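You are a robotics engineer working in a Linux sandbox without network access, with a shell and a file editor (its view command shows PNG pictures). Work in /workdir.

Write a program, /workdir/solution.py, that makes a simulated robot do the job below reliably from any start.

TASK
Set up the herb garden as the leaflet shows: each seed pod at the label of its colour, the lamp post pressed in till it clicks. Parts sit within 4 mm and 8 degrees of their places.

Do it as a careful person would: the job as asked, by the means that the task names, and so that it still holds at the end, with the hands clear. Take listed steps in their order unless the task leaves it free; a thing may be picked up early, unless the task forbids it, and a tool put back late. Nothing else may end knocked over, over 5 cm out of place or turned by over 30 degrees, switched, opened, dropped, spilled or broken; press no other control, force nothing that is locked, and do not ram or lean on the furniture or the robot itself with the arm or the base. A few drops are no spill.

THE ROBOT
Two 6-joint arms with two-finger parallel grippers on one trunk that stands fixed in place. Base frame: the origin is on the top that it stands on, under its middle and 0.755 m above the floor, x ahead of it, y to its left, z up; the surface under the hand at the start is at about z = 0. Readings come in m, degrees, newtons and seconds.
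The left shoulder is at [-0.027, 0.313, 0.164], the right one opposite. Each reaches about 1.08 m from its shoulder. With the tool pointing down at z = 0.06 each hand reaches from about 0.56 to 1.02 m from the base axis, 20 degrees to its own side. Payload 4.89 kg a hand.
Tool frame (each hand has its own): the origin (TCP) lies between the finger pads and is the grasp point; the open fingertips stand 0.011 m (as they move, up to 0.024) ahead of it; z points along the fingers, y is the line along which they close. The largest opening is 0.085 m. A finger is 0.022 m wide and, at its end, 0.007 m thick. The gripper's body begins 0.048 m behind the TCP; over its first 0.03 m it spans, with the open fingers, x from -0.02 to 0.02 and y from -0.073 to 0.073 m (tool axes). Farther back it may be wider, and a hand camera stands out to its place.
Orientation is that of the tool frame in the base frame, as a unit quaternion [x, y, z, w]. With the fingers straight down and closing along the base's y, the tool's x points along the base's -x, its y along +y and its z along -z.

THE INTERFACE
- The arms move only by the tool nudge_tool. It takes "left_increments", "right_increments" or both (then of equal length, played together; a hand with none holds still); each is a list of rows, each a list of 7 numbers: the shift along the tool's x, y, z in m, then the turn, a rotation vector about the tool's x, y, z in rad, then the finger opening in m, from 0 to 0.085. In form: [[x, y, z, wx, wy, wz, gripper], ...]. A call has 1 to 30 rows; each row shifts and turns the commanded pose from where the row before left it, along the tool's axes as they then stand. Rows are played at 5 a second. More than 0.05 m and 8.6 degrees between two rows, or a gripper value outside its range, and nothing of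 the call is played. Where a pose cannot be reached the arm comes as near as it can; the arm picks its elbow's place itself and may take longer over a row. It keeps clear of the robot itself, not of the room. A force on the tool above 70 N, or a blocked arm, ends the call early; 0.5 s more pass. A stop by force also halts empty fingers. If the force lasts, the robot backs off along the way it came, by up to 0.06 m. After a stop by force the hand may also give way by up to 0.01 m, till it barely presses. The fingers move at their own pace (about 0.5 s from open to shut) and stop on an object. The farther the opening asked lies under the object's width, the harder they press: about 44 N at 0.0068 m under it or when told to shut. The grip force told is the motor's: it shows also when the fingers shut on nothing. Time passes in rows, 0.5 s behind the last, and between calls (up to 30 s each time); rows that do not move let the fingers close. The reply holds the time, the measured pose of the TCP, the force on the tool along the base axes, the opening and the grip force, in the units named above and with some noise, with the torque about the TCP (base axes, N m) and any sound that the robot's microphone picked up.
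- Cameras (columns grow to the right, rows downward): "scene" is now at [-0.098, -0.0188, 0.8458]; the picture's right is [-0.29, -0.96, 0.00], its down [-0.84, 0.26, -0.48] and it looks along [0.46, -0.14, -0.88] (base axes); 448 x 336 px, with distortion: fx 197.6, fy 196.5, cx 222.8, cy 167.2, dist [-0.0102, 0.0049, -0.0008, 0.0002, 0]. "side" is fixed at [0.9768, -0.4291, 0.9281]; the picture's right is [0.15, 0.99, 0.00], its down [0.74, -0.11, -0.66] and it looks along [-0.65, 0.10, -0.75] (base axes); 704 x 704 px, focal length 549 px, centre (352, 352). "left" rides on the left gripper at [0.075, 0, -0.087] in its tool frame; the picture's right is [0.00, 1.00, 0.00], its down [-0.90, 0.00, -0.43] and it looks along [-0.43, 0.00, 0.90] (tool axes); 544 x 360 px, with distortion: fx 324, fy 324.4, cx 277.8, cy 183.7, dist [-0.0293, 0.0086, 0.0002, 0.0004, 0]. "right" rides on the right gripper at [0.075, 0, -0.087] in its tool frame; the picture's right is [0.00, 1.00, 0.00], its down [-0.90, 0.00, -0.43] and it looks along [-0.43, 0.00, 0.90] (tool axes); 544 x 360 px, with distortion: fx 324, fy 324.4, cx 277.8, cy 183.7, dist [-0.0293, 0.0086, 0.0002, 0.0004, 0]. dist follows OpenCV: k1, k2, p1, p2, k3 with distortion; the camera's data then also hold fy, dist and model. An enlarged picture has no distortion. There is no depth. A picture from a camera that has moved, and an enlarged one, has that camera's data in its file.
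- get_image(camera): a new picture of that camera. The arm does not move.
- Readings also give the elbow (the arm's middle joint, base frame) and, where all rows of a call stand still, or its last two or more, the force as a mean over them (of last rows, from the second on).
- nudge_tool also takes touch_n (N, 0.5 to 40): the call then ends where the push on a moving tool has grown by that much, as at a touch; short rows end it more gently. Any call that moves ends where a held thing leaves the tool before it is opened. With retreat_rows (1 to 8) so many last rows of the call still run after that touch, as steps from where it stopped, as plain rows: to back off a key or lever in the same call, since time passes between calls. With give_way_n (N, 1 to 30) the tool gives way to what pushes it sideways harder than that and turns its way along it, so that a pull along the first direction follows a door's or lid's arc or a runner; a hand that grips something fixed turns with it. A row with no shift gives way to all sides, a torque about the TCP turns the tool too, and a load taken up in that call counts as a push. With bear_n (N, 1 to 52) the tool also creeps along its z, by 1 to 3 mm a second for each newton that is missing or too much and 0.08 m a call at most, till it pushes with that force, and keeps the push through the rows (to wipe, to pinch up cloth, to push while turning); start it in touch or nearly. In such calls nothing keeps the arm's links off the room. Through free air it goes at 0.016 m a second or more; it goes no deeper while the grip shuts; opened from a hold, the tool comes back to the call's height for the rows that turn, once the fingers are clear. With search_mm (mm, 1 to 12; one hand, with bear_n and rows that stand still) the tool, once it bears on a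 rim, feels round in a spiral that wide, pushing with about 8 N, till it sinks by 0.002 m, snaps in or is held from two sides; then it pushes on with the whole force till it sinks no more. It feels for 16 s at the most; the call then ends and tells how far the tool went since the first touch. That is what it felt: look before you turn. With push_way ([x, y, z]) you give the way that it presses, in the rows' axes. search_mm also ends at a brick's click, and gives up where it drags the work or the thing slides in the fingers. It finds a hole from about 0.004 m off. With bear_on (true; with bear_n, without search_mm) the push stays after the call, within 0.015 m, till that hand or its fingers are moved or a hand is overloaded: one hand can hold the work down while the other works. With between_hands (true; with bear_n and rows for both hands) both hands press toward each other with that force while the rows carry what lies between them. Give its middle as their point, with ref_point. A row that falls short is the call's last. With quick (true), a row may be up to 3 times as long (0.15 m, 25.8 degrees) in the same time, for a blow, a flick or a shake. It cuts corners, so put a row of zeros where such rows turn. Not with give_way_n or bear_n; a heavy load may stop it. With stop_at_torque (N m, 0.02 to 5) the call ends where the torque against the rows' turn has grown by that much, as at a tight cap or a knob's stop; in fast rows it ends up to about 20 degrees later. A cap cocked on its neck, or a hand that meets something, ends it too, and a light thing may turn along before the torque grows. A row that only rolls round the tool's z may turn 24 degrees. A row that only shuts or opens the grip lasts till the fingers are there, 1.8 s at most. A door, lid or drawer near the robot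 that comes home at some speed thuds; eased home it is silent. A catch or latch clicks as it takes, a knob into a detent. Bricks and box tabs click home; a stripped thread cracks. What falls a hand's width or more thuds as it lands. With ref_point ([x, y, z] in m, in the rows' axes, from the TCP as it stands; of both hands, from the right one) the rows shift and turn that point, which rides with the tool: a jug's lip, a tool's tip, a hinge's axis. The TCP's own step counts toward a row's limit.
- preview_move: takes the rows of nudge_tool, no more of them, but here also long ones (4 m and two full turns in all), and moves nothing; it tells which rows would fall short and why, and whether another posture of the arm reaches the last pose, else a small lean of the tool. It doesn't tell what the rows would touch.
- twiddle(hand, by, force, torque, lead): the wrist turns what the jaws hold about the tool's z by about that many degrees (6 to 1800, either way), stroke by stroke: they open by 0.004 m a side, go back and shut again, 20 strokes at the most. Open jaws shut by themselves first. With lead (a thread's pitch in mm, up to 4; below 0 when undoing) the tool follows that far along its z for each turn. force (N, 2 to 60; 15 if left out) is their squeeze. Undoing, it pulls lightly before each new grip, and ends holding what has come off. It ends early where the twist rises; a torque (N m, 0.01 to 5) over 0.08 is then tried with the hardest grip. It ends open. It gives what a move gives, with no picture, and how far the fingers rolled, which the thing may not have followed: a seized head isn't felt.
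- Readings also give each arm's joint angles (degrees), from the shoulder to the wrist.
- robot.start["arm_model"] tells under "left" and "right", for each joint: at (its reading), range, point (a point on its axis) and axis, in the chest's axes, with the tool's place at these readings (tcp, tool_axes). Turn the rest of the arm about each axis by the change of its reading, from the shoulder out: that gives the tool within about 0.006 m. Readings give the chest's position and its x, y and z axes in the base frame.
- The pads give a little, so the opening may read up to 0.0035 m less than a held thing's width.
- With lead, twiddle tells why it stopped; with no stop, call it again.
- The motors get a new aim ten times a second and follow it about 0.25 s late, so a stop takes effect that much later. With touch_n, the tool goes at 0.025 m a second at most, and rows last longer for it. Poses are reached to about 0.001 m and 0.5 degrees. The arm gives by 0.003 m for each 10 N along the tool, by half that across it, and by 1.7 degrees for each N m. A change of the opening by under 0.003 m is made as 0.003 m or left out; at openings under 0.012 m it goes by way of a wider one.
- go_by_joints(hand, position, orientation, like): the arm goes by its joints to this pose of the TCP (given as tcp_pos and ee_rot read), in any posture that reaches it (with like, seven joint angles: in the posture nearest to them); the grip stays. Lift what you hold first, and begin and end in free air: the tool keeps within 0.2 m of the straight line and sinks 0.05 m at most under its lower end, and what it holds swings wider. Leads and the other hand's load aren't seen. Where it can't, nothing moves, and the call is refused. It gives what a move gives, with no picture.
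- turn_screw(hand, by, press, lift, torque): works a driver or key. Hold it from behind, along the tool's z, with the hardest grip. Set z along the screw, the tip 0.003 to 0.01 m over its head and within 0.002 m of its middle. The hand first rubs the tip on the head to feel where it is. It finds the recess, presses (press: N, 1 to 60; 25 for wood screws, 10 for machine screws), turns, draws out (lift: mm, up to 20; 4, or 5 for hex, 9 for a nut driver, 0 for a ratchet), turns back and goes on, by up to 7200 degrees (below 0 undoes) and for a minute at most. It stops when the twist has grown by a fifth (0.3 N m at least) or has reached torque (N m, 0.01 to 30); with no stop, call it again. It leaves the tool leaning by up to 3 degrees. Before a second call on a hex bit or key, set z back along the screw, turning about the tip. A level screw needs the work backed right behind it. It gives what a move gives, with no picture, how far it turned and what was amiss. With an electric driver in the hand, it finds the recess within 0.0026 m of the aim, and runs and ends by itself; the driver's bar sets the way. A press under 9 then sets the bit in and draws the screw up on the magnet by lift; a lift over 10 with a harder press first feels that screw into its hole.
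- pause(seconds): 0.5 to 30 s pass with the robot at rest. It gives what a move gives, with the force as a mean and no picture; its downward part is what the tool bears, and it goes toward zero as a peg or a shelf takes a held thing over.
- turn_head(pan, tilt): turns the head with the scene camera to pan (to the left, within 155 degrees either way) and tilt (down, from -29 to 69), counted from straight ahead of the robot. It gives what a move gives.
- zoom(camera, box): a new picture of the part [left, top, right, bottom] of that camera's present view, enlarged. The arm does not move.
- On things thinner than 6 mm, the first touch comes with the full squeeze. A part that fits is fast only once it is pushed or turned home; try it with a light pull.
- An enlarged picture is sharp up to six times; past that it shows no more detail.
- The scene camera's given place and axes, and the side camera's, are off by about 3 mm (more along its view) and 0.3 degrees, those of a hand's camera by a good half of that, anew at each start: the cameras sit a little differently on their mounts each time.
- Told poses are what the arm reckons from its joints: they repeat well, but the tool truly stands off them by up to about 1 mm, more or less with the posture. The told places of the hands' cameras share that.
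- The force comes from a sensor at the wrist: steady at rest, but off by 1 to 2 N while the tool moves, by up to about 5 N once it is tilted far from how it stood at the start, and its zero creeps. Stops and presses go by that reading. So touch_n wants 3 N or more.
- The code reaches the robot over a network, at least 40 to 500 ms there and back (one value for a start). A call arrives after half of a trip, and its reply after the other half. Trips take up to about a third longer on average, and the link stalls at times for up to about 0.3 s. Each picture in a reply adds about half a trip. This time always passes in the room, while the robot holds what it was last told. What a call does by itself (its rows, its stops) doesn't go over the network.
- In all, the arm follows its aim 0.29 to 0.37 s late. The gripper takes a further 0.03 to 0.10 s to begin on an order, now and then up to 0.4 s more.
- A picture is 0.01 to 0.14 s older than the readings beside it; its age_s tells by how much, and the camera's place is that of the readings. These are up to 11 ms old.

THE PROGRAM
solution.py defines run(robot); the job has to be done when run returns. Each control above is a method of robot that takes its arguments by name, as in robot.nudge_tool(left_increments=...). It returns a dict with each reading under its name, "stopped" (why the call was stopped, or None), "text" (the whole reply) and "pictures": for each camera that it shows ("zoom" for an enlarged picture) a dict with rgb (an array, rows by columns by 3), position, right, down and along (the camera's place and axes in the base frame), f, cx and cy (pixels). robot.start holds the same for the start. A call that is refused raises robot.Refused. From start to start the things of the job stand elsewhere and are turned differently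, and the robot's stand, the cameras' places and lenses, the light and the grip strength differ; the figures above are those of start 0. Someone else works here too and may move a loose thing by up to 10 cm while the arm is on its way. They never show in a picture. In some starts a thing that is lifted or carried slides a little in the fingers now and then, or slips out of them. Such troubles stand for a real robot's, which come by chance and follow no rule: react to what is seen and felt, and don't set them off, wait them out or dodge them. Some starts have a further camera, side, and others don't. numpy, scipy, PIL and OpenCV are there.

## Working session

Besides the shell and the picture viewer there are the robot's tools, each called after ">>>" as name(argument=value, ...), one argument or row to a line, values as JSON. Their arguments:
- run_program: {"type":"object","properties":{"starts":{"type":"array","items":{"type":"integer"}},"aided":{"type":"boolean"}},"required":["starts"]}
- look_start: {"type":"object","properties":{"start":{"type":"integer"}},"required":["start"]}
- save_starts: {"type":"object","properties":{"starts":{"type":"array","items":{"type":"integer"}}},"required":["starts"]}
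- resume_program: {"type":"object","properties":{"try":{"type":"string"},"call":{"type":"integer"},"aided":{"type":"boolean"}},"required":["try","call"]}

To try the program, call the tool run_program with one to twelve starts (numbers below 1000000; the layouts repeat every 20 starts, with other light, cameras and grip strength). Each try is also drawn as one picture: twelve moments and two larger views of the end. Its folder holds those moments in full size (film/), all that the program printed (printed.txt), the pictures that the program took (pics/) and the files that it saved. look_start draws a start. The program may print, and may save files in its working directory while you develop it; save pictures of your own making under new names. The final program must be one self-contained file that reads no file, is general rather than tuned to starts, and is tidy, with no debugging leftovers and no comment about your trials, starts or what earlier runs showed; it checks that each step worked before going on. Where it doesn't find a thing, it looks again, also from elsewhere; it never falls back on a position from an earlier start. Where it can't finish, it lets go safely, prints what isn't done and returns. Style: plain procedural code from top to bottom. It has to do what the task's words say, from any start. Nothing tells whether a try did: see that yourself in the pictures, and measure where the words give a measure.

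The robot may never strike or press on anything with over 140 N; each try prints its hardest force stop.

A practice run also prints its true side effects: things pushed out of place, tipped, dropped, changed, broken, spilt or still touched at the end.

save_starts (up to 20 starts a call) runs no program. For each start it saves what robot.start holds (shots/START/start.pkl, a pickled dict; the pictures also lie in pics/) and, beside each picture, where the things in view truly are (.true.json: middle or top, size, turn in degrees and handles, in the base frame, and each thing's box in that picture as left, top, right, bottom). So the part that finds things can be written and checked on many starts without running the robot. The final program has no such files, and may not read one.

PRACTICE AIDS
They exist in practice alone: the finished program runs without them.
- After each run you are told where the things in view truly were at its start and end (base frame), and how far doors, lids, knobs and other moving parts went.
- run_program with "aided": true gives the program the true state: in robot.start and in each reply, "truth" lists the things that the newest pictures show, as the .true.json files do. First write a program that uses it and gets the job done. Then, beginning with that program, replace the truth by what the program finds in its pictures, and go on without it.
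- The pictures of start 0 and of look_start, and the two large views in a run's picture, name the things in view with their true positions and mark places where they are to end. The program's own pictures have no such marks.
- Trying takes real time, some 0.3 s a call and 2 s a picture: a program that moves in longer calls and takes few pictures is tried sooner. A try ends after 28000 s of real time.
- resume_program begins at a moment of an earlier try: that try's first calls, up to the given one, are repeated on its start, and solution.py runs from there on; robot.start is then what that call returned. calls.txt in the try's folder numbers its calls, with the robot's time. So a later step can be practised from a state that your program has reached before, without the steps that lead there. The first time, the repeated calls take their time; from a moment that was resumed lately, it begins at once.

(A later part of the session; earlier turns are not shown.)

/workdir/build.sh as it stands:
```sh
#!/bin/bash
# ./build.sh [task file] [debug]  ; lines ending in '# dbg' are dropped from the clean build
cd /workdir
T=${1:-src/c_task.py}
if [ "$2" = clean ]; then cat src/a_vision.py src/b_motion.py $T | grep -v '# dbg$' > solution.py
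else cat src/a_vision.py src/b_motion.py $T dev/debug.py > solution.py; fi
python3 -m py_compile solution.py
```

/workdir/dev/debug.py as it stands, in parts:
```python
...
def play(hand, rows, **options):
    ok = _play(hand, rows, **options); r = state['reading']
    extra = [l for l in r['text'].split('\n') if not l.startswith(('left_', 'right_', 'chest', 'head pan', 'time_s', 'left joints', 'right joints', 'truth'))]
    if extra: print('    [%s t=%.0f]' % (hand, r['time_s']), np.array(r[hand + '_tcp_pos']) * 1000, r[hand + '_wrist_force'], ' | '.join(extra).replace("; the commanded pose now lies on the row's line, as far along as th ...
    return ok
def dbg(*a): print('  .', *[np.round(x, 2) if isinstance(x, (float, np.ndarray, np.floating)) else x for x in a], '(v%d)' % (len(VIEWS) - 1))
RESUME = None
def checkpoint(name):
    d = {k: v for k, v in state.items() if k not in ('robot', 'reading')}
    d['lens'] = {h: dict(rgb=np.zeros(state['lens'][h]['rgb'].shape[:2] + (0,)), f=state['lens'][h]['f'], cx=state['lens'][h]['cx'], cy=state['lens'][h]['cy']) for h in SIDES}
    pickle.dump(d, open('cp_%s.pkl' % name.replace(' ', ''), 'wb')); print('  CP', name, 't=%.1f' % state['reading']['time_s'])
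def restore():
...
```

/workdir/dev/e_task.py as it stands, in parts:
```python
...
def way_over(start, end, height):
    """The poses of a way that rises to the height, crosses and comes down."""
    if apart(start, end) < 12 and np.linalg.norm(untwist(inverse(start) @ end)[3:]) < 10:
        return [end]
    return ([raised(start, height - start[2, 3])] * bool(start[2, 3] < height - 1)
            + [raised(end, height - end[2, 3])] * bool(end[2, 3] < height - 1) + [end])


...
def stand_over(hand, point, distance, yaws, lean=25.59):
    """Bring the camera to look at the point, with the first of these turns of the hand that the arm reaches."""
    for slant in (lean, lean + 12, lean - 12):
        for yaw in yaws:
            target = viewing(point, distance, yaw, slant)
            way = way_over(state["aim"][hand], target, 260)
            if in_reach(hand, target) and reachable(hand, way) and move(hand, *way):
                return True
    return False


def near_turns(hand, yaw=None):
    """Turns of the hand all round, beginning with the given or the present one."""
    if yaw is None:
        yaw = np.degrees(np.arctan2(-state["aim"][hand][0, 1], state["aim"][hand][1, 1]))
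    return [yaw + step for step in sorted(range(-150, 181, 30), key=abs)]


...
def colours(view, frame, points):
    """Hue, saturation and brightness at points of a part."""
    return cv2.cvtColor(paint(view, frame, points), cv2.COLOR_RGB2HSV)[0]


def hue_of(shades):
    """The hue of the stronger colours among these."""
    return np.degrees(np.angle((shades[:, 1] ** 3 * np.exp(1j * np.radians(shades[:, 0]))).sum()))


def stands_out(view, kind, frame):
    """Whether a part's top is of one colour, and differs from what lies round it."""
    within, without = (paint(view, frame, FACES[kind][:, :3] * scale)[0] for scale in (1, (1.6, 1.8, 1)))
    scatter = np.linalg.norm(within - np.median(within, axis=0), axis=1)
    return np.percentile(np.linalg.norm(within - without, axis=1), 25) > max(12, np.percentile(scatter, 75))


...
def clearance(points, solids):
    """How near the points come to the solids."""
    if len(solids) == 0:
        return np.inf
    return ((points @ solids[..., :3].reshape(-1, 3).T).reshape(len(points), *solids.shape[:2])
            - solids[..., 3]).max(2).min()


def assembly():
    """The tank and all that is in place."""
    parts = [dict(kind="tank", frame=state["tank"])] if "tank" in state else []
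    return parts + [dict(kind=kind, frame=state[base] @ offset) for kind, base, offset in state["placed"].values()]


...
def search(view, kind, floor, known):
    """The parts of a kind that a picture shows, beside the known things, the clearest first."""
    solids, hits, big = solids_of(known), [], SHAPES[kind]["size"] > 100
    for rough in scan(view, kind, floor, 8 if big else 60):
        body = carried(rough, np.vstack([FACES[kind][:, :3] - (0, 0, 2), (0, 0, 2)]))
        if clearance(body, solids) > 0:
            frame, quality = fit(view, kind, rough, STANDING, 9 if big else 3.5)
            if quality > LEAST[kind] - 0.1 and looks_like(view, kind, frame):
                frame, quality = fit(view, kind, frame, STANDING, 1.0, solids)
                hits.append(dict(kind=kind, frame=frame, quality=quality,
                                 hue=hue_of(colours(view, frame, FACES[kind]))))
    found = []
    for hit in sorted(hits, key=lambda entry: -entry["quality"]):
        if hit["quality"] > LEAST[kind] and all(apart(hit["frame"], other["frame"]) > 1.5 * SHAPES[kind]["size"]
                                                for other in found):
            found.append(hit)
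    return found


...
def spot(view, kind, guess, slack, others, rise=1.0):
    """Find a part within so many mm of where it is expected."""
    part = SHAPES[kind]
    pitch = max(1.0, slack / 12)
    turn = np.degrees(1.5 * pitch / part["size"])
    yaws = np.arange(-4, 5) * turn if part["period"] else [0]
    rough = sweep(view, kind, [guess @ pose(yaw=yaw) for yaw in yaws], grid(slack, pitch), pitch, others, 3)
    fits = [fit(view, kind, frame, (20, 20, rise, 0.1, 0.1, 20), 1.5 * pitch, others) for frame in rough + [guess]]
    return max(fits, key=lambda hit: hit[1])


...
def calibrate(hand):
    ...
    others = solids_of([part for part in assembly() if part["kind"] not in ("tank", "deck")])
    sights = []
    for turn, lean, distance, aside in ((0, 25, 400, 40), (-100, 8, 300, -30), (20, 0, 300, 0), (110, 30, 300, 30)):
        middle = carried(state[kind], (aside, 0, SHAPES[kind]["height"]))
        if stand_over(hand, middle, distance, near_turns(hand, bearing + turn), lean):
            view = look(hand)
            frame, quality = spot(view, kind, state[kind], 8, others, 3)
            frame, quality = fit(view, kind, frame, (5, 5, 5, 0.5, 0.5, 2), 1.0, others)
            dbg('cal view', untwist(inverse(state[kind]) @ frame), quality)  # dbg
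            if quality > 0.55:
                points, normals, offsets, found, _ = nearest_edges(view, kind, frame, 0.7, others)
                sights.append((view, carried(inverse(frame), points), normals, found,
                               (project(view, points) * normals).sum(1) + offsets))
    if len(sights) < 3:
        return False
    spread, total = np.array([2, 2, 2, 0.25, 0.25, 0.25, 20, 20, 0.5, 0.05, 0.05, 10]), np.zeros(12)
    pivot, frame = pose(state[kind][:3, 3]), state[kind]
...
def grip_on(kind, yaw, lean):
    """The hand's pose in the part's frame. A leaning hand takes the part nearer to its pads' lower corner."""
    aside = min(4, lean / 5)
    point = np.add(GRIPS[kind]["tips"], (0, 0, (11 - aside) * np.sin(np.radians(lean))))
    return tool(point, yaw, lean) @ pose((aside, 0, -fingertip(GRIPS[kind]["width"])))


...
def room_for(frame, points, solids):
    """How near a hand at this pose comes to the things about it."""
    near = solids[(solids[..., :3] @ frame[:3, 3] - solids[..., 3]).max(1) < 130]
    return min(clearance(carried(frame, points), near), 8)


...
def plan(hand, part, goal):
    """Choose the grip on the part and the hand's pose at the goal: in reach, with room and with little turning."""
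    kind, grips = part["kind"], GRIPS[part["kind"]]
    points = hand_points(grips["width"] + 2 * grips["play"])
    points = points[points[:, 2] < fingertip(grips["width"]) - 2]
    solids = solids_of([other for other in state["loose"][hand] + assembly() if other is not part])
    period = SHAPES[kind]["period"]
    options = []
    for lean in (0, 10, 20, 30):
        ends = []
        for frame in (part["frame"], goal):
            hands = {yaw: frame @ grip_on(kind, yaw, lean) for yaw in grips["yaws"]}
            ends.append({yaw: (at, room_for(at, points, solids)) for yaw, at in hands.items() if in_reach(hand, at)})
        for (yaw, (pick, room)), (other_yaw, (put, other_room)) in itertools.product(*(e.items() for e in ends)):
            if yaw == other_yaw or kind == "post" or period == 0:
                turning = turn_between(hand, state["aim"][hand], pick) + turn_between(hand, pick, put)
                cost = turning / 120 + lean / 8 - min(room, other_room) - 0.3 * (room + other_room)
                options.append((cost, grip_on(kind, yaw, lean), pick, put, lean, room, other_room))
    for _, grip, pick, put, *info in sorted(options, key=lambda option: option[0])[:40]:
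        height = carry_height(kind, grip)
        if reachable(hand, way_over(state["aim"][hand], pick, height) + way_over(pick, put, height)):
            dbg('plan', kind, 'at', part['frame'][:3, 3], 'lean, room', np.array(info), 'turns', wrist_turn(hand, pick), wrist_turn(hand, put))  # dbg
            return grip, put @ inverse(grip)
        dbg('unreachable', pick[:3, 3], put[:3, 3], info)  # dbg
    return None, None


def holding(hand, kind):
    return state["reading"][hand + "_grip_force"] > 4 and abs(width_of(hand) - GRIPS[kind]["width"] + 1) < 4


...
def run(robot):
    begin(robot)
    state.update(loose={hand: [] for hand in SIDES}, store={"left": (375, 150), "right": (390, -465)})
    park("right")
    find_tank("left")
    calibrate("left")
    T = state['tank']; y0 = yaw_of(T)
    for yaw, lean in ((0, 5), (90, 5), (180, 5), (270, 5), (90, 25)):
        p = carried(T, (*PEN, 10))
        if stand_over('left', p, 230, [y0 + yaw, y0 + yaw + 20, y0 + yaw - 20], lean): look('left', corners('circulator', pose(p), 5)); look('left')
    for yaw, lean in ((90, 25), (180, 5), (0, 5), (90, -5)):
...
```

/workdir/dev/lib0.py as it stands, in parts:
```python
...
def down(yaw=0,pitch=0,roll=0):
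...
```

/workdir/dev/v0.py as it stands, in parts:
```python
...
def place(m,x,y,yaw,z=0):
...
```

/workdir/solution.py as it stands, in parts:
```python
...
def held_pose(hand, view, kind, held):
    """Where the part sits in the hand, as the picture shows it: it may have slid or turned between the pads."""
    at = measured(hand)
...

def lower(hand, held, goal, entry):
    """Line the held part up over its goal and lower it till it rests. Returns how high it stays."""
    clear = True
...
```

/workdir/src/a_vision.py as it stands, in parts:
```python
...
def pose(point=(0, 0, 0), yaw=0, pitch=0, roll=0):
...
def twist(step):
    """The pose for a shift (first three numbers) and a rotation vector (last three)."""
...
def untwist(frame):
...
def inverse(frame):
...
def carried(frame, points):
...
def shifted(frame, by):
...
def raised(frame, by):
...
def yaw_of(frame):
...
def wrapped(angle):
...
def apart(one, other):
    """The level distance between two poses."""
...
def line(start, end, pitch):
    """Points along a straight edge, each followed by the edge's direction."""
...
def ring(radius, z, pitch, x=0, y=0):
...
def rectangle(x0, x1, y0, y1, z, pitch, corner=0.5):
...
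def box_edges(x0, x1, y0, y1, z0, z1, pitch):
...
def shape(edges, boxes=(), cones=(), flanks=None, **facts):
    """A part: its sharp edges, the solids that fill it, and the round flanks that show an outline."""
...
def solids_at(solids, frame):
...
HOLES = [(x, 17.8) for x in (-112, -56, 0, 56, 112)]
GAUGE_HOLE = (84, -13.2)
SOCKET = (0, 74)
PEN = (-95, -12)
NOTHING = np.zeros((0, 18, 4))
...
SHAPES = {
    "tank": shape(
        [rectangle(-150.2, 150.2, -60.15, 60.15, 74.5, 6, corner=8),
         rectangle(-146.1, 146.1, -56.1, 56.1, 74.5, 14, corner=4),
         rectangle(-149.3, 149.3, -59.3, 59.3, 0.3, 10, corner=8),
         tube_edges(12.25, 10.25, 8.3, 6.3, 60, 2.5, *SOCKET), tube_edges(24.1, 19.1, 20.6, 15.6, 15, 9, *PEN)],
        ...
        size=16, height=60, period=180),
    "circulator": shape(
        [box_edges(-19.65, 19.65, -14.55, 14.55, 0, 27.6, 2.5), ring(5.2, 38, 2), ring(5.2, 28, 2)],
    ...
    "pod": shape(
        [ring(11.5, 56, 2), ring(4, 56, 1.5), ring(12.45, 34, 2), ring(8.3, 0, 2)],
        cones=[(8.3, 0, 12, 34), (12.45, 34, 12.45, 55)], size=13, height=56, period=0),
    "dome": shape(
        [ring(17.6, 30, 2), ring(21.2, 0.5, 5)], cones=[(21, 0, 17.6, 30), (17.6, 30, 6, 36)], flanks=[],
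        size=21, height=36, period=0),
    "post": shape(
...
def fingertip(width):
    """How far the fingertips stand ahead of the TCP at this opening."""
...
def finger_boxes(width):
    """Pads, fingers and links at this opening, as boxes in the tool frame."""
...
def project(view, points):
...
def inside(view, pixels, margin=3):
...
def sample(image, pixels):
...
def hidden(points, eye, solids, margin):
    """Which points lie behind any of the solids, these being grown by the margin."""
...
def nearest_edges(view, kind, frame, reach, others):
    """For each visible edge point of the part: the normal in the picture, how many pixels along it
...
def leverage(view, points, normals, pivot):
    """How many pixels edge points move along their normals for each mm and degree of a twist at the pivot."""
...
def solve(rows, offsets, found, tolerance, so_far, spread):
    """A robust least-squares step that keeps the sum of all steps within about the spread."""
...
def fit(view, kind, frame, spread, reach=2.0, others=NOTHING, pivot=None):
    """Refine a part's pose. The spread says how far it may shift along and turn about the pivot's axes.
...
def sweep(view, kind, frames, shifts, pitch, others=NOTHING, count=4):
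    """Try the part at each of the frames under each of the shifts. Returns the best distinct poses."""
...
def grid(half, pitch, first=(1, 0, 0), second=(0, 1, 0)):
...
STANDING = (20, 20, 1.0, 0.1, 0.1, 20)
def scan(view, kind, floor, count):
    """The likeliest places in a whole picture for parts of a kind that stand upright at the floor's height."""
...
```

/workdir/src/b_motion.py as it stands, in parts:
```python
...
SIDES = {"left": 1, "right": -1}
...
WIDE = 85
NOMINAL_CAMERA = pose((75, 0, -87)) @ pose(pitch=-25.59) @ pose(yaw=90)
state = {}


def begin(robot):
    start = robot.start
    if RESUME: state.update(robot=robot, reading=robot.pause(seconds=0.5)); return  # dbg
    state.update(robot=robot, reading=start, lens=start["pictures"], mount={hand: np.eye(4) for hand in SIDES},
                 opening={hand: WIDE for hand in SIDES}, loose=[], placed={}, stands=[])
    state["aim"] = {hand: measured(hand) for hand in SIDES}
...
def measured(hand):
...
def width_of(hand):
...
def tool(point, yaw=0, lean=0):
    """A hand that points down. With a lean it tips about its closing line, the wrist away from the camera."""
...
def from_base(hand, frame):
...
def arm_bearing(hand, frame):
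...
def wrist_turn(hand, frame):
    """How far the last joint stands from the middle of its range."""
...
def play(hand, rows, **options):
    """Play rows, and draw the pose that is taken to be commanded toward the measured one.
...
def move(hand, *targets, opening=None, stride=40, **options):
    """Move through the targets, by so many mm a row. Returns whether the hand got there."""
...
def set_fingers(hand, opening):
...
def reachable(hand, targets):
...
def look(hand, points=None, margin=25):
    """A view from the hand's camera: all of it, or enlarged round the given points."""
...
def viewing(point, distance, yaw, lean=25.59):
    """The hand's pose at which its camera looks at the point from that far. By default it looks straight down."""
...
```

View /workdir/tmp/a.png

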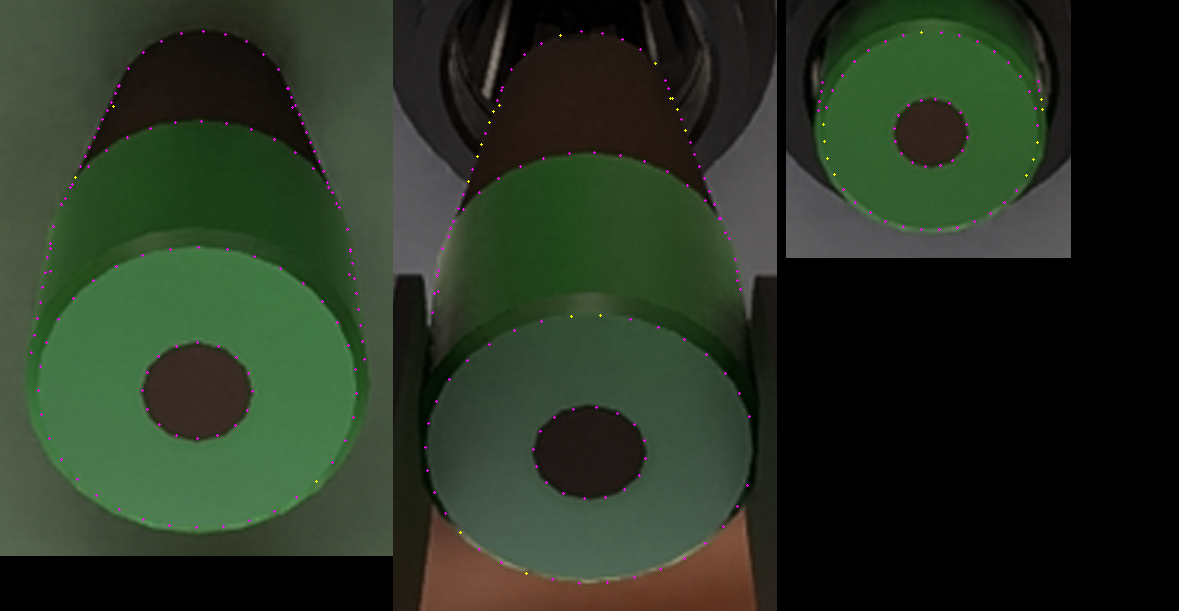

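```bash
cd /workdir && cp -r src src_v1 && python3 - <<'E'
import re
p='src/a_vision.py'; s=open(p).read()
s=s.replace('''        [ring(11.5, 56, 2), ring(4, 56, 1.5), ring(12.45, 34, 2), ring(8.3, 0, 2)],
        cones=[(8.3, 0, 12, 34), (12.45, 34, 12.45, 55)], size=13''','''        [ring(11.55, 56, 2), ring(4, 56, 1.5), ring(12.4, 33.5, 2), ring(8.55, 0, 2)],
        cones=[(8.55, 0, 12.2, 33.5), (12.4, 33.5, 12.4, 55)], size=13''')
s=s.replace('''        [ring(17.6, 30, 2), ring(21.2, 0.5, 5)], cones=[(21, 0, 17.6, 30), (17.6, 30, 6, 36)], flanks=[],
        size=21''','''        [ring(17.95, 31.85, 2), ring(21.2, 0.3, 3.5)], flanks=[(21.2, 0, 20.9, 24)],
        cones=[(21.2, 0, 20.9, 24), (20.9, 24, 18, 32), (18, 32, 6, 36)], size=21''')
open(p,'w').write(s)
p='src/b_motion.py'; s=open(p).read()
s=s.replace('''opening={hand: WIDE for hand in SIDES}, loose=[], placed={}, stands=[])''','''opening={hand: WIDE for hand in SIDES}, loose={hand: [] for hand in SIDES}, placed={})''')
open(p,'w').write(s)
E
cat > src/c_task.py <<'E'


def in_reach(hand, frame):
    return 255 < np.linalg.norm(from_base(hand, frame)) < 800 and abs(wrist_turn(hand, frame)) < 165


def turn_between(hand, one, other):
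    return abs(wrist_turn(hand, one) + arm_bearing(hand, one) - wrist_turn(hand, other) - arm_bearing(hand, other))


def way_over(start, end, height):
    """The poses of a way that rises to the height, crosses and comes down."""
    if apart(start, end) < 12 and np.linalg.norm(untwist(inverse(start) @ end)[3:]) < 10:
        return [end]
    return ([raised(start, height - start[2, 3])] * bool(start[2, 3] < height - 1)
            + [raised(end, height - end[2, 3])] * bool(end[2, 3] < height - 1) + [end])


def travel(hand, end, height, opening=None):
    return move(hand, *way_over(state["aim"][hand], end, height), opening=opening)


def park(hand):
    x, y = state["base"][hand] + ((270, 140) if hand == "left" else (140, -500))
    travel(hand, tool((x, y, 350)), 330, WIDE)


def stand_over(hand, point, distance, yaws, lean=25.59):
    """Bring the camera to look at the point, with the first of these turns of the hand that the arm reaches."""
    for slant in (lean, lean + 12, lean - 12):
        for yaw in yaws:
            target = viewing(point, distance, yaw, slant)
            way = way_over(state["aim"][hand], target, 280)
            if in_reach(hand, target) and reachable(hand, way) and move(hand, *way):
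                return True
    return False


def near_turns(hand, yaw=None):
    """Turns of the hand all round, beginning with the given or the present one."""
    if yaw is None:
        yaw = np.degrees(np.arctan2(-state["aim"][hand][0, 1], state["aim"][hand][1, 1]))
    return [yaw + step for step in sorted(range(-150, 181, 30), key=abs)]


# ---------------------------------------------------------------- finding things

TRAY = 6
KINDS = {"left": ("deck", "lamp", "post", "gauge", "circulator"), "right": ("basket", "pod", "dome")}
FIRST_LOOK = {"left": (375, 150), "right": (390, -465)}
# The share of a part's edges that a picture has to confirm, and points on its top whose colour is checked.
LEAST = {"tank": 0.7, "deck": 0.68, "lamp": 0.7, "post": 0.4, "gauge": 0.42, "circulator": 0.42, "basket": 0.48,
         "pod": 0.48, "dome": 0.45}
FACES = {"basket": np.vstack([ring(13, 46, 5), ring(10, 46, 5)]), "pod": ring(8, 56, 3), "gauge": ring(4, 65, 2),
         "dome": ring(9, 34, 3), "circulator": rectangle(-16, 16, -11, 11, 28, 3), "tank": ring(20, 4, 9),
         "post": rectangle(-6, 6, -4, 4, 190, 1.5), "deck": line((-120, -15, 11), (60, -15, 11), 20),
         "lamp": line((-120, -55, 31), (120, -55, 31), 20)}


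def paint(view, frame, points):
    return sample(view["smooth"], project(view, carried(frame, points[:, :3]))[None])


def colours(view, frame, points):
    """Hue, saturation and brightness at points of a part."""
    return cv2.cvtColor(paint(view, frame, points), cv2.COLOR_RGB2HSV)[0]


def hue_of(shades):
    """The hue of the stronger colours among these."""
    return np.degrees(np.angle((shades[:, 1] ** 3 * np.exp(1j * np.radians(shades[:, 0]))).sum()))


def stands_out(view, kind, frame):
    """Whether a part's top is of one colour, and differs from what lies round it."""
    within, without = (paint(view, frame, FACES[kind][:, :3] * scale)[0] for scale in (1, (1.6, 1.8, 1)))
    scatter = np.linalg.norm(within - np.median(within, axis=0), axis=1)
    return np.percentile(np.linalg.norm(within - without, axis=1), 25) > max(12, np.percentile(scatter, 75))


def looks_like(view, kind, frame):
    if inside(view, project(view, carried(frame, FACES[kind][:, :3]))).mean() < 0.4 + 0.5 * (SHAPES[kind]["size"] < 99):
        return False
    shades = colours(view, frame, FACES[kind])
    hue, (saturation, value) = hue_of(shades), np.median(shades[:, 1:], axis=0)
    if kind == "basket":
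        return np.percentile(shades[:, 2], 10) < 80 and saturation < 0.5
    if kind == "pod":
        return saturation > 0.18 and value > 90 and colours(view, frame, ring(1.5, 56, 1))[:, 2].mean() < 0.85 * value
    if kind == "gauge":
        return abs(hue - 27) < 18 and saturation > 0.3 and value > 150
    if kind == "circulator":
        return value < 180 and saturation < (0.15 if 55 < hue < 170 else 0.36) and stands_out(view, kind, frame)
    if kind == "post":
        return value > 120 and saturation < 0.2 and stands_out(view, kind, frame)
    return saturation < 0.3 and value > 90


def solids_of(parts):
    return np.concatenate([NOTHING] + [solids_at(SHAPES[part["kind"]]["solids"], part["frame"]) for part in parts])


def clearance(points, solids):
    """How near the points come to the solids."""
    if len(solids) == 0:
        return np.inf
    return ((points @ solids[..., :3].reshape(-1, 3).T).reshape(len(points), *solids.shape[:2])
            - solids[..., 3]).max(2).min()


def frame_of(name):
    return state["tank"] @ state["placed"][name]["offset"]


def assembly(without=()):
    """The tank and all that is in place."""
    return [dict(kind=part["kind"], frame=frame_of(name)) for name, part in state["placed"].items()
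            if name not in without]


def landmark():
    """What shows where the garden stands: the tank, till the deck covers it."""
    return "deck" if "deck" in state["placed"] else "tank"


def set_landmark(frame):
    state["tank"] = frame @ inverse(state["placed"][landmark()]["offset"])


def corners(kind, frame, margin=0):
    size = SHAPES[kind]["size"] + margin
    return carried(frame, list(itertools.product((-size, size), (-size, size), (0, SHAPES[kind]["height"]))))


def search(view, kind, floor, known, doubts=()):
    """The parts of a kind that a picture shows, beside the known things, the clearest first.
    Those at places where a closer look has found nothing come last."""
    solids, hits, big = solids_of(known), [], SHAPES[kind]["size"] > 100
    for rough in scan(view, kind, floor, 8 if big else 60):
        body = carried(rough, np.vstack([FACES[kind][:, :3] - (0, 0, 2), (0, 0, 2)]))
        if clearance(body, solids) > 0:
            frame, quality = fit(view, kind, rough, STANDING, 9 if big else 3.5)
            if quality > LEAST[kind] - 0.1 and looks_like(view, kind, frame):
                frame, quality = fit(view, kind, frame, STANDING, 1.0, solids)
                hits.append(dict(kind=kind, frame=frame, quality=quality,
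                                 doubts=sum(apart(frame, place) < 10 for place in doubts),
                                 hue=hue_of(colours(view, frame, FACES[kind]))))
    found = []
    for hit in sorted(hits, key=lambda entry: 0.25 * entry["doubts"] - entry["quality"]):
        if hit["quality"] > LEAST[kind] and all(apart(hit["frame"], other["frame"]) > 1.5 * SHAPES[kind]["size"]
                                                for other in found):
            found.append(hit)
    return found


def spot(view, kind, guess, slack, others, rise=1.0):
    """Find a part within so many mm of where it is expected."""
    part = SHAPES[kind]
    pitch = max(1.0, slack / 12)
    turn = np.degrees(1.5 * pitch / part["size"])
    yaws = np.arange(-4, 5) * turn if part["period"] else [0]
    rough = sweep(view, kind, [guess @ pose(yaw=yaw) for yaw in yaws], grid(slack, pitch), pitch, others, 3)
    fits = [fit(view, kind, frame, (2, 2, rise, 0.1, 0.1, 3), 1.5 * pitch, others) for frame in [guess] + rough]
    return max(fits, key=lambda hit: hit[1] + 0.06 * (hit is fits[0]))


def find_garden(hand):
    """Search the table for the tank, or for the deck on it."""
    kind = landmark()
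    floor = state["placed"][kind]["offset"][2, 3]
    x, y = state["tank"][:2, 3] if "tank" in state else (330, -100)
    for dx, dy in ((0, 0), (0, 150), (0, -150), (120, 0), (-110, 0)):
        if stand_over(hand, (x + dx, y + dy, floor), 470, near_turns(hand, 0)):
            hits = search(look(hand), kind, floor, [])
            if hits:
                set_landmark(hits[0]["frame"])
                return
    raise Unfinished(f"the {kind} was not found")


def sight_garden(view, others=NOTHING):
    """Bring the garden's pose up to date, if the picture shows it about where it was."""
    kind = landmark()
    others = np.concatenate([others, solids_of(assembly(without=("tank", "deck")))])
    frame, quality = spot(view, kind, frame_of(kind), 8, others)
    dbg('garden', untwist(inverse(frame_of(kind)) @ frame), quality)  # dbg
    if quality > 0.5:
        set_landmark(frame)
    return quality > 0.5


def calibrate(hand):
    """Work out how the camera sits on the hand, from views of the garden from several sides."""
    kind = landmark()
    frame, sights = frame_of(kind), []
    bearing = arm_bearing(hand, tool(frame[:3, 3]))
    others = solids_of(assembly(without=("tank", "deck")))
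    for turn, lean, distance, aside in ((0, 25, 400, 40), (-100, 8, 300, -30), (20, 0, 300, 0), (110, 30, 300, 30),
                                        (-50, 15, 350, 0), (60, 10, 350, -30)):
        middle = carried(frame, (aside, 0, SHAPES[kind]["height"]))
        if len(sights) < 4 and stand_over(hand, middle, distance, near_turns(hand, bearing + turn), lean):
            view = look(hand)
            seen = spot(view, kind, frame, 8, others, 3)[0]
            seen, quality = fit(view, kind, seen, (5, 5, 5, 0.5, 0.5, 2), 1.0, others)
            dbg('cal view', untwist(inverse(frame) @ seen), quality)  # dbg
            if quality > 0.55:
                points, normals, offsets, found, _ = nearest_edges(view, kind, seen, 0.7, others)
                sights.append((view, carried(inverse(seen), points), normals, found,
                               (project(view, points) * normals).sum(1) + offsets))
    if len(sights) < 3:
        return False
    spread, total = np.array([2, 2, 2, 0.25, 0.25, 0.25, 20, 20, 0.5, 0.05, 0.05, 10]), np.zeros(12)
    pivot = pose(frame[:3, 3])
    for tolerance in (5, 2, 1, 0.5, 0.3):
        rows, offsets = [], []
        for view, model, normals, _, seen in sights:
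            view["eye"], points = view["told"] @ twist(total[:6]), carried(frame, model)
            rows.append(np.c_[-leverage(view, points, normals, view["eye"]), leverage(view, points, normals, pivot)])
            offsets.append(seen - (project(view, points) * normals).sum(1))
        offsets, found = np.concatenate(offsets), np.concatenate([sight[3] for sight in sights])
        total += solve(np.vstack(rows), offsets, found, tolerance, total, spread)
        frame = pivot @ twist(total[6:]) @ inverse(pivot) @ frame_of(kind)
    dbg('cal', hand, total, np.median(abs(offsets[found])))  # dbg
    if np.median(abs(offsets[found])) > 0.5:
        return False
    state["mount"][hand] = twist(total[:6])
    set_landmark(frame)
    return True


def read_labels(hand):
    """The hue of the label at each hole."""
    for yaw in (0, 90, -90, 180):
        if stand_over(hand, carried(frame_of("deck"), (0, -20, 26)), 380, near_turns(hand, yaw_of(state["tank"]) + yaw)):
            view = look(hand)
            if not sight_garden(view):
                find_garden(hand)
                continue
            hues = []
            for x, _ in HOLES:
                points = rectangle(x - 20, x + 20, -50, -42, 26, 2)[:, :3]
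                there = carried(frame_of("deck"), points)
                seen = inside(view, project(view, there)) & ~hidden(there, view["eye"][:3, 3], view["fingers"], 2)
                if seen.mean() > 0.4:
                    hues.append(hue_of(colours(view, frame_of("deck"), points[seen])))
            dbg('labels', np.array(hues))  # dbg
            if len(hues) == len(HOLES) and all(abs(wrapped(a - b)) > 20 for a, b in itertools.combinations(hues, 2)):
                return np.array(hues)
    raise Unfinished("the labels could not be read")


def wanted(part, step):
    """Whether a part serves for the step: a pod has to be of its label's colour."""
    if part["kind"] != step["kind"]:
        return False
    return part["kind"] != "pod" or abs(wrapped(state["labels"] - part["hue"])).argmin() == step["hole"]


def survey(hand, step, doubts):
    """Look over the loose parts, from more places if need be, and return one for the step."""
    (x, y), side = FIRST_LOOK[hand], SIDES[hand]
    for dx, dy, yaw in ((0, 0, 0), (0, -120 * side, 90), (0, 120 * side, -90), (120, 0, 0), (-120, 0, 0)):
        if stand_over(hand, (x + dx, y + dy, 0), 450, near_turns(hand, yaw + 45 * (1 + side))):
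            view, found = look(hand), []
            for kind in KINDS[hand]:
                count = sum(other["kind"] == kind and other["name"] not in state["placed"] for other in STEPS)
                if count:
                    found += search(view, kind, TRAY, found + assembly(), doubts)[:count]
            dbg('seen', *['%s(%.0f,%.0f)%.2f' % (p['kind'][:3], *p['frame'][:2, 3], p['quality']) for p in found])  # dbg
            state["loose"][hand] = found
            fitting = [part for part in found if wanted(part, step) and part["doubts"] < 2]
            if fitting:
                return max(fitting, key=lambda part: part["frame"][0, 3] + 300 * part["quality"] - 500 * part["doubts"])
    return None


# ---------------------------------------------------------------- taking a part

# Where the fingertips reach down to, the width there, the play to each side, the squeeze, and the hand's turns.
ALL_ROUND = range(0, 360, 15)
GRIPS = {
    "circulator": dict(tips=(0, 0, 29), width=10.2, play=6, squeeze=11, yaws=ALL_ROUND),
    "deck": dict(tips=(0, -46, 12.5), width=18, play=7, squeeze=18, yaws=(0, 180)),
    "gauge": dict(tips=(0, 0, 51), width=18.8, play=7, squeeze=7, yaws=ALL_ROUND),
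    "basket": dict(tips=(0, 0, 37.8), width=34.8, play=5, squeeze=5, yaws=ALL_ROUND),
    "pod": dict(tips=(0, 0, 46), width=24.9, play=6, squeeze=4, yaws=ALL_ROUND),
    "dome": dict(tips=(0, 0, 10), width=42.2, play=4, squeeze=5, yaws=ALL_ROUND),
    "post": dict(tips=(0, 0, 158), width=12, play=9, squeeze=12, yaws=(0, 180)),
    "lamp": dict(tips=(0, -8, 16), width=22.7, play=7, squeeze=22, yaws=(270, 90)),
}


def grip_on(kind, yaw, lean):
    """The hand's pose in the part's frame. A leaning hand takes the part nearer to its pads' lower corner."""
    aside = min(4, lean / 5)
    point = np.add(GRIPS[kind]["tips"], (0, 0, (11 - aside) * np.sin(np.radians(lean))))
    return tool(point, yaw, lean) @ pose((aside, 0, -fingertip(GRIPS[kind]["width"])))


def open_width(kind):
    return GRIPS[kind]["width"] + 2 * GRIPS[kind]["play"]


def hover_height(kind):
    return SHAPES[kind]["height"] - GRIPS[kind]["tips"][2] + 30


def hand_points(opening):
    boxes = [(b, 4) for b in finger_boxes(opening)] + [((-38, 38, -65, 65, -150, -48), 12),
                                                      ((45, 105, -30, 30, -120, -70), 12)]
    return np.vstack([box_edges(*b, pitch)[:, :3] for b, pitch in boxes])


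def room_for(frame, points, solids):
    """How near a hand at this pose comes to the things about it."""
    near = solids[(solids[..., :3] @ frame[:3, 3] - solids[..., 3]).max(1) < 130]
    return min(clearance(carried(frame, points), near), 8)


def carry_height(kind, grip):
    """The height of the TCP at which the held part clears the garden and the post that stands beside it."""
    tops = [part["frame"][2, 3] + SHAPES[part["kind"]]["height"] for part in assembly()]
    if kind in KINDS["left"] and kind != "post":
        tops.append(TRAY + SHAPES["post"]["height"])
    return max(tops) + 20 + grip[2, 3]


def plan(hand, part, goal):
    """Choose the grip on the part and its pose at the goal: in reach, with room and with little turning."""
    kind, grips = part["kind"], GRIPS[part["kind"]]
    points = hand_points(open_width(kind))
    points = points[points[:, 2] < fingertip(grips["width"]) - 2]
    solids = solids_of([other for other in state["loose"][hand] + assembly() if other is not part])
    period = SHAPES[kind]["period"]
    options = []
    for lean in (0, 10, 20, 30):
        ends = []
        for frame in (part["frame"], goal):
            hands = {yaw: frame @ grip_on(kind, yaw, lean) for yaw in grips["yaws"]}
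            ends.append({yaw: (at, room_for(at, points, solids)) for yaw, at in hands.items() if in_reach(hand, at)})
        for (yaw, (pick, room)), (other_yaw, (put, other_room)) in itertools.product(*(e.items() for e in ends)):
            if period == 0 or (yaw - other_yaw) % period == 0:
                turning = turn_between(hand, state["aim"][hand], pick) + turn_between(hand, pick, put)
                cost = turning / 120 + lean / 8 - min(room, other_room) - 0.3 * (room + other_room)
                cost += 6 * (kind == "lamp" and yaw == 90)
                options.append((cost, grip_on(kind, yaw, lean), pick, put, lean, room, other_room))
    for _, grip, pick, put, *info in sorted(options, key=lambda option: option[0])[:40]:
        height = carry_height(kind, grip)
        if reachable(hand, way_over(state["aim"][hand], pick, height) + way_over(pick, put, height)):
            dbg('plan', kind, 'at', part['frame'][:3, 3], 'lean, room', np.array(info), 'turns', wrist_turn(hand, pick), wrist_turn(hand, put))  # dbg
            return grip, inverse(goal) @ put @ inverse(grip)
        dbg('unreachable', pick[:3, 3], put[:3, 3], info)  # dbg
    return None, None


def holding(hand, kind):
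    return state["reading"][hand + "_grip_force"] > 4 and abs(width_of(hand) - GRIPS[kind]["width"] + 1) < 3


def take(hand, part, grip):
    """Look at a part from close by, grasp it and lift it. Returns its pose in the hand, or None."""
    kind, grips = part["kind"], GRIPS[part["kind"]]
    hover = hover_height(kind)
    others = solids_of([other for other in state["loose"][hand] + assembly() if other is not part])
    if not travel(hand, raised(part["frame"] @ grip, hover), carry_height(kind, grip), open_width(kind) + 20):
        return None
    view = look(hand, corners(kind, part["frame"], 8))
    frame, quality = spot(view, kind, part["frame"], 8, others, 3)
    dbg('hover', kind, frame[:3, 3], 'moved', untwist(inverse(part['frame']) @ frame), quality)  # dbg
    if quality < 0.45 or not looks_like(view, kind, frame):
        return None
    frame[2, 3] = TRAY * (frame[2, 3] > 3.7)
    part["frame"] = frame = fit(view, kind, frame, (5, 5, 0.1, 0.1, 0.1, 3), 2, others)[0]
    pick = frame @ grip
    move(hand, raised(pick, hover - 20), opening=open_width(kind))
    if move(hand, pick, stride=5, touch_n=6):
        set_fingers(hand, max(0, grips["width"] - grips["squeeze"]))
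        dbg('grip', width_of(hand), state['reading'][hand + '_grip_force'], untwist(inverse(pick) @ measured(hand)), state['reading'][hand + '_wrist_force'])  # dbg
        if holding(hand, kind):
            held = inverse(measured(hand)) @ frame
            held[1, 3] -= carried(held, grips["tips"])[1]
            move(hand, raised(pick, 20), stride=8)
            return held
    let_go(hand, kind)
    return None


def let_go(hand, kind):
    set_fingers(hand, open_width(kind))
    move(hand, raised(state["aim"][hand], hover_height(kind)), stride=15)


def held_pose(hand, view, kind, held):
    """Where the part sits in the hand, as the picture shows it: it may have slid or turned between the pads."""
    at = measured(hand)
    pads, guess = at @ pose((0, 0, fingertip(width_of(hand)) - 8)), at @ held
    step = np.degrees(1.3 / max(SHAPES[kind]["size"], SHAPES[kind]["height"]))
    spins = np.arange(-15, 16, 2.5) if kind == "circulator" else [0]
    starts = [pads @ twist((0, 0, 0, 0, swing, spin)) @ inverse(pads) @ guess
              for swing in np.arange(-(14 // step), 14 // step + 1) * step for spin in spins]
    rough = sweep(view, kind, starts, grid(8, 1, at[:3, 0], at[:3, 2]), 1, view["fingers"], 3)
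    spread = (2, 0.3, 1, 0.3, 3, 3 if kind == "circulator" else 0.5)
    fits = [fit(view, kind, frame, spread, 1.5, pivot=pads) for frame in [guess] + rough]
    frame, quality = max(fits, key=lambda hit: hit[1] + 0.05 * (hit is fits[0]))
    dbg('in hand', untwist(inverse(pads) @ frame @ inverse(guess) @ pads), np.array([f[1] for f in fits]))  # dbg
    return inverse(at) @ frame if quality > 0.35 else held


# ---------------------------------------------------------------- putting a part in its place

def step_of(name, kind, on, point, entry, hole=None):
    """A step: its part ends at the point in the frame of what it goes on, having gone in by entry."""
    return dict(name=name, kind=kind, on=on, offset=pose(point), entry=entry, hole=hole,
                hand="left" if kind in KINDS["left"] else "right")


STEPS = ([step_of("circulator", "circulator", "tank", (*PEN, 7.5), 7.5), step_of("deck", "deck", "tank", (0, 0, 70), 6),
          step_of("gauge", "gauge", "deck", (*GAUGE_HOLE, -39), 50)]
         + [step_of(f"{kind} {hole + 1}", kind, "deck", (*HOLES[hole], z), entry, hole)
            for kind, z, entry in (("basket", -23, 34), ("pod", -19, 43), ("dome", 14, 23)) for hole in range(5)]
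         + [step_of("post", "post", "tank", (*SOCKET, 20), 40), step_of("lamp", "lamp", "post", (0, 0, 168), 22)])


def goal_of(step):
    return frame_of(step["on"]) @ step["offset"]


def height_over(hand, held, goal):
    return (inverse(goal) @ measured(hand) @ held)[2, 3]


def sink_to(hand, held, goal, height, stride, touch):
    """Lower the held part straight to that height over its goal. Returns whether it touched nothing."""
    drop = goal[:3, 2] * (height - height_over(hand, held, goal))
    clear = move(hand, shifted(state["aim"][hand], drop), stride=stride, touch_n=touch)
    dbg('  at', height, untwist(inverse(goal) @ measured(hand) @ held), state['reading'][hand + '_wrist_force'])  # dbg
    return clear


def lower(hand, held, goal, entry):
    """Line the held part up over its goal and lower it till it rests."""
    for height in (entry + 5, entry + 2):
        if not move(hand, goal @ pose((0, 0, height)) @ inverse(held), stride=2.5, touch_n=4):
            return
    for height, stride, touch in [(entry - 4, 1.3, 5)] + [(4, 5, 7)] * (entry > 12) + [(-3, 1.3, 4)]:
        if not sink_to(hand, held, goal, height, stride, touch):
            return


def line_up(hand, step, held, turn):
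    """Bring the held part just over its place, correcting by sight. Returns its pose in the hand and its goal."""
    kind, entry = step["kind"], step["entry"]
    for _ in range(3):
        height = carry_height(kind, inverse(held))
        above = goal_of(step) @ turn @ pose((0, 60 * (kind == "deck"), 0)) @ inverse(held)
        if not travel(hand, raised(above, height - above[2, 3]), height) or not holding(hand, kind):
            return None
        view = look(hand)
        held = held_pose(hand, view, kind, held)
        if sight_garden(view, solids_of([dict(kind=kind, frame=measured(hand) @ held)])):
            break
        find_garden(hand)
    else:
        return None
    goal = goal_of(step) @ turn
    gap = 36 if kind == "lamp" else 8
    if not travel(hand, raised(goal, entry + gap) @ inverse(held), height) or not holding(hand, kind):
        return None
    view = look(hand, np.vstack([corners(kind, raised(goal, entry + gap), 4), corners(kind, raised(goal, entry), 12)[::2]]))
    held = held_pose(hand, view, kind, held)
    if kind != "deck":
        mark = {"circulator": "pen", "post": "socket"}.get(kind, step["on"])
        guess = state["tank"] @ pose((*(PEN if mark == "pen" else SOCKET), 0)) if mark != step["on"] else frame_of(mark)
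        others = solids_of([dict(kind=kind, frame=measured(hand) @ held)] + assembly(without=("tank", step["on"])))
        frame, quality = spot(view, mark, guess, 4, others, 0.3)
        dbg('mark', mark, untwist(inverse(guess) @ frame), quality)  # dbg
        if quality > (0.25 if mark == "deck" else 0.4):
            goal = frame @ inverse(guess) @ goal
    return held, goal


def feel_in(hand, force):
    """Feel round for the opening under the held part, and push the part in."""
    play(hand, [[0.0] * 6 + [state["opening"][hand] / 1000]] * 5, bear_n=force, search_mm=3)


def put(hand, step, held, turn):
    """Put the held part in its place. Returns whether it is seated."""
    kind, entry = step["kind"], step["entry"]
    for _ in range(4):
        lined_up = line_up(hand, step, held, turn)
        if lined_up is None:
            return False
        held, goal = lined_up
        lower(hand, held, goal, entry)
        if kind in ("post", "lamp") and height_over(hand, held, goal) > entry - 3:
            feel_in(hand, 10)
            dbg('  felt', untwist(inverse(goal) @ measured(hand) @ held), state['reading'][hand + '_wrist_force'])  # dbg
        if kind in ("post", "lamp"):
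            checkpoint('in' + kind, held=held, goal=goal)  # dbg
            raise Unfinished("test")
        if not holding(hand, kind):
            return False
        if height_over(hand, held, goal) < (1.6 if kind == "deck" else 3):
            return True
    return False


def seated(hand, step, turn):
    """Check by sight that the part sits in its place, and note it there."""
    kind, goal = step["kind"], goal_of(step) @ turn
    move(hand, raised(state["aim"][hand], 40), opening=WIDE)
    view = look(hand, corners(kind, goal, 20))
    frame, quality = spot(view, kind, goal, 5, solids_of(assembly()), 0.5)
    miss = untwist(inverse(goal) @ frame)
    dbg('check', miss, quality)  # dbg
    if quality < 0.45 or np.linalg.norm(miss[:3]) > 4:
        return False
    state["placed"][step["name"]] = dict(kind=kind, offset=inverse(state["tank"]) @ (frame if kind in ("deck", "post") else goal))
    return True


def install(step):
    """Find the step's part, take it and put it in its place, trying again where that fails."""
    hand, kind, doubts = step["hand"], step["kind"], []
    for _ in range(6):
        part = survey(hand, step, doubts)
        if part is None:
            raise Unfinished(f"the {step['name']} was not found")
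        grip, turn = plan(hand, part, goal_of(step))
        held = None if grip is None else take(hand, part, grip)
        if held is None:
            doubts.append(part["frame"])
            continue
        if put(hand, step, held, turn):
            let_go(hand, kind)
            if seated(hand, step, turn):
                return
            raise Unfinished(f"the {step['name']} does not sit right")
        elif holding(hand, kind):
            raise Unfinished(f"the {step['name']} did not go in")
        else:
            print("lost")
            move(hand, raised(state["aim"][hand], 40), opening=WIDE)
            look(hand)  # dbg
    raise Unfinished(f"the {step['name']} could not be put in")


def change_to(hand):
    """Clear the other arm away. At a hand's first turn, find the garden with its camera and calibrate that."""
    park("left" if hand == "right" else "right")
    if hand not in state["calibrated"]:
        for attempt in range(3):
            if attempt or "tank" not in state:
                find_garden(hand)
            if calibrate(hand):
                state["calibrated"].append(hand)
                return
        raise Unfinished(f"the {hand} camera could not be calibrated")


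def run(robot):
    begin(robot)
    restore()  # dbg
    try:
        for step in STEPS:
            if step["name"] in state["placed"]: continue  # dbg
            print(step["name"])
            if step["hand"] != state["busy"]:
                change_to(step["hand"])
                state["busy"] = step["hand"]
            if step["kind"] == "pod" and "labels" not in state:
                state["labels"] = read_labels(step["hand"])
            install(step)
            checkpoint(step["name"])  # dbg
        park(state["busy"])
        print("The herb garden is set up.")
    except Unfinished as reason:
        print(f"Stopped: {reason}. Not done:", ", ".join(s["name"] for s in STEPS if s["name"] not in state["placed"]))
E
python3 - <<'E'
p='/workdir/src/b_motion.py'; s=open(p).read()
s=s.replace('''loose={hand: [] for hand in SIDES}, placed={})''','''loose={hand: [] for hand in SIDES},
                 placed={"tank": dict(kind="tank", offset=pose())}, calibrated=[], busy=None)''')
s=s.replace('''state = {}
''','''state = {}


class Unfinished(Exception):
    """The job cannot go on."""
''')
open(p,'w').write(s)
p='/workdir/dev/debug.py'; s=open(p).read()
s=s.replace("def checkpoint(name):\n    d = {k: v for k, v in state.items() if k not in ('robot', 'reading')}","def checkpoint(name, **more):\n    d = {k: v for k, v in state.items() if k not in ('robot', 'reading')}; d['more'] = more")
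open(p,'w').write(s)
E
./build.sh && echo ok
```

```text
ok
```

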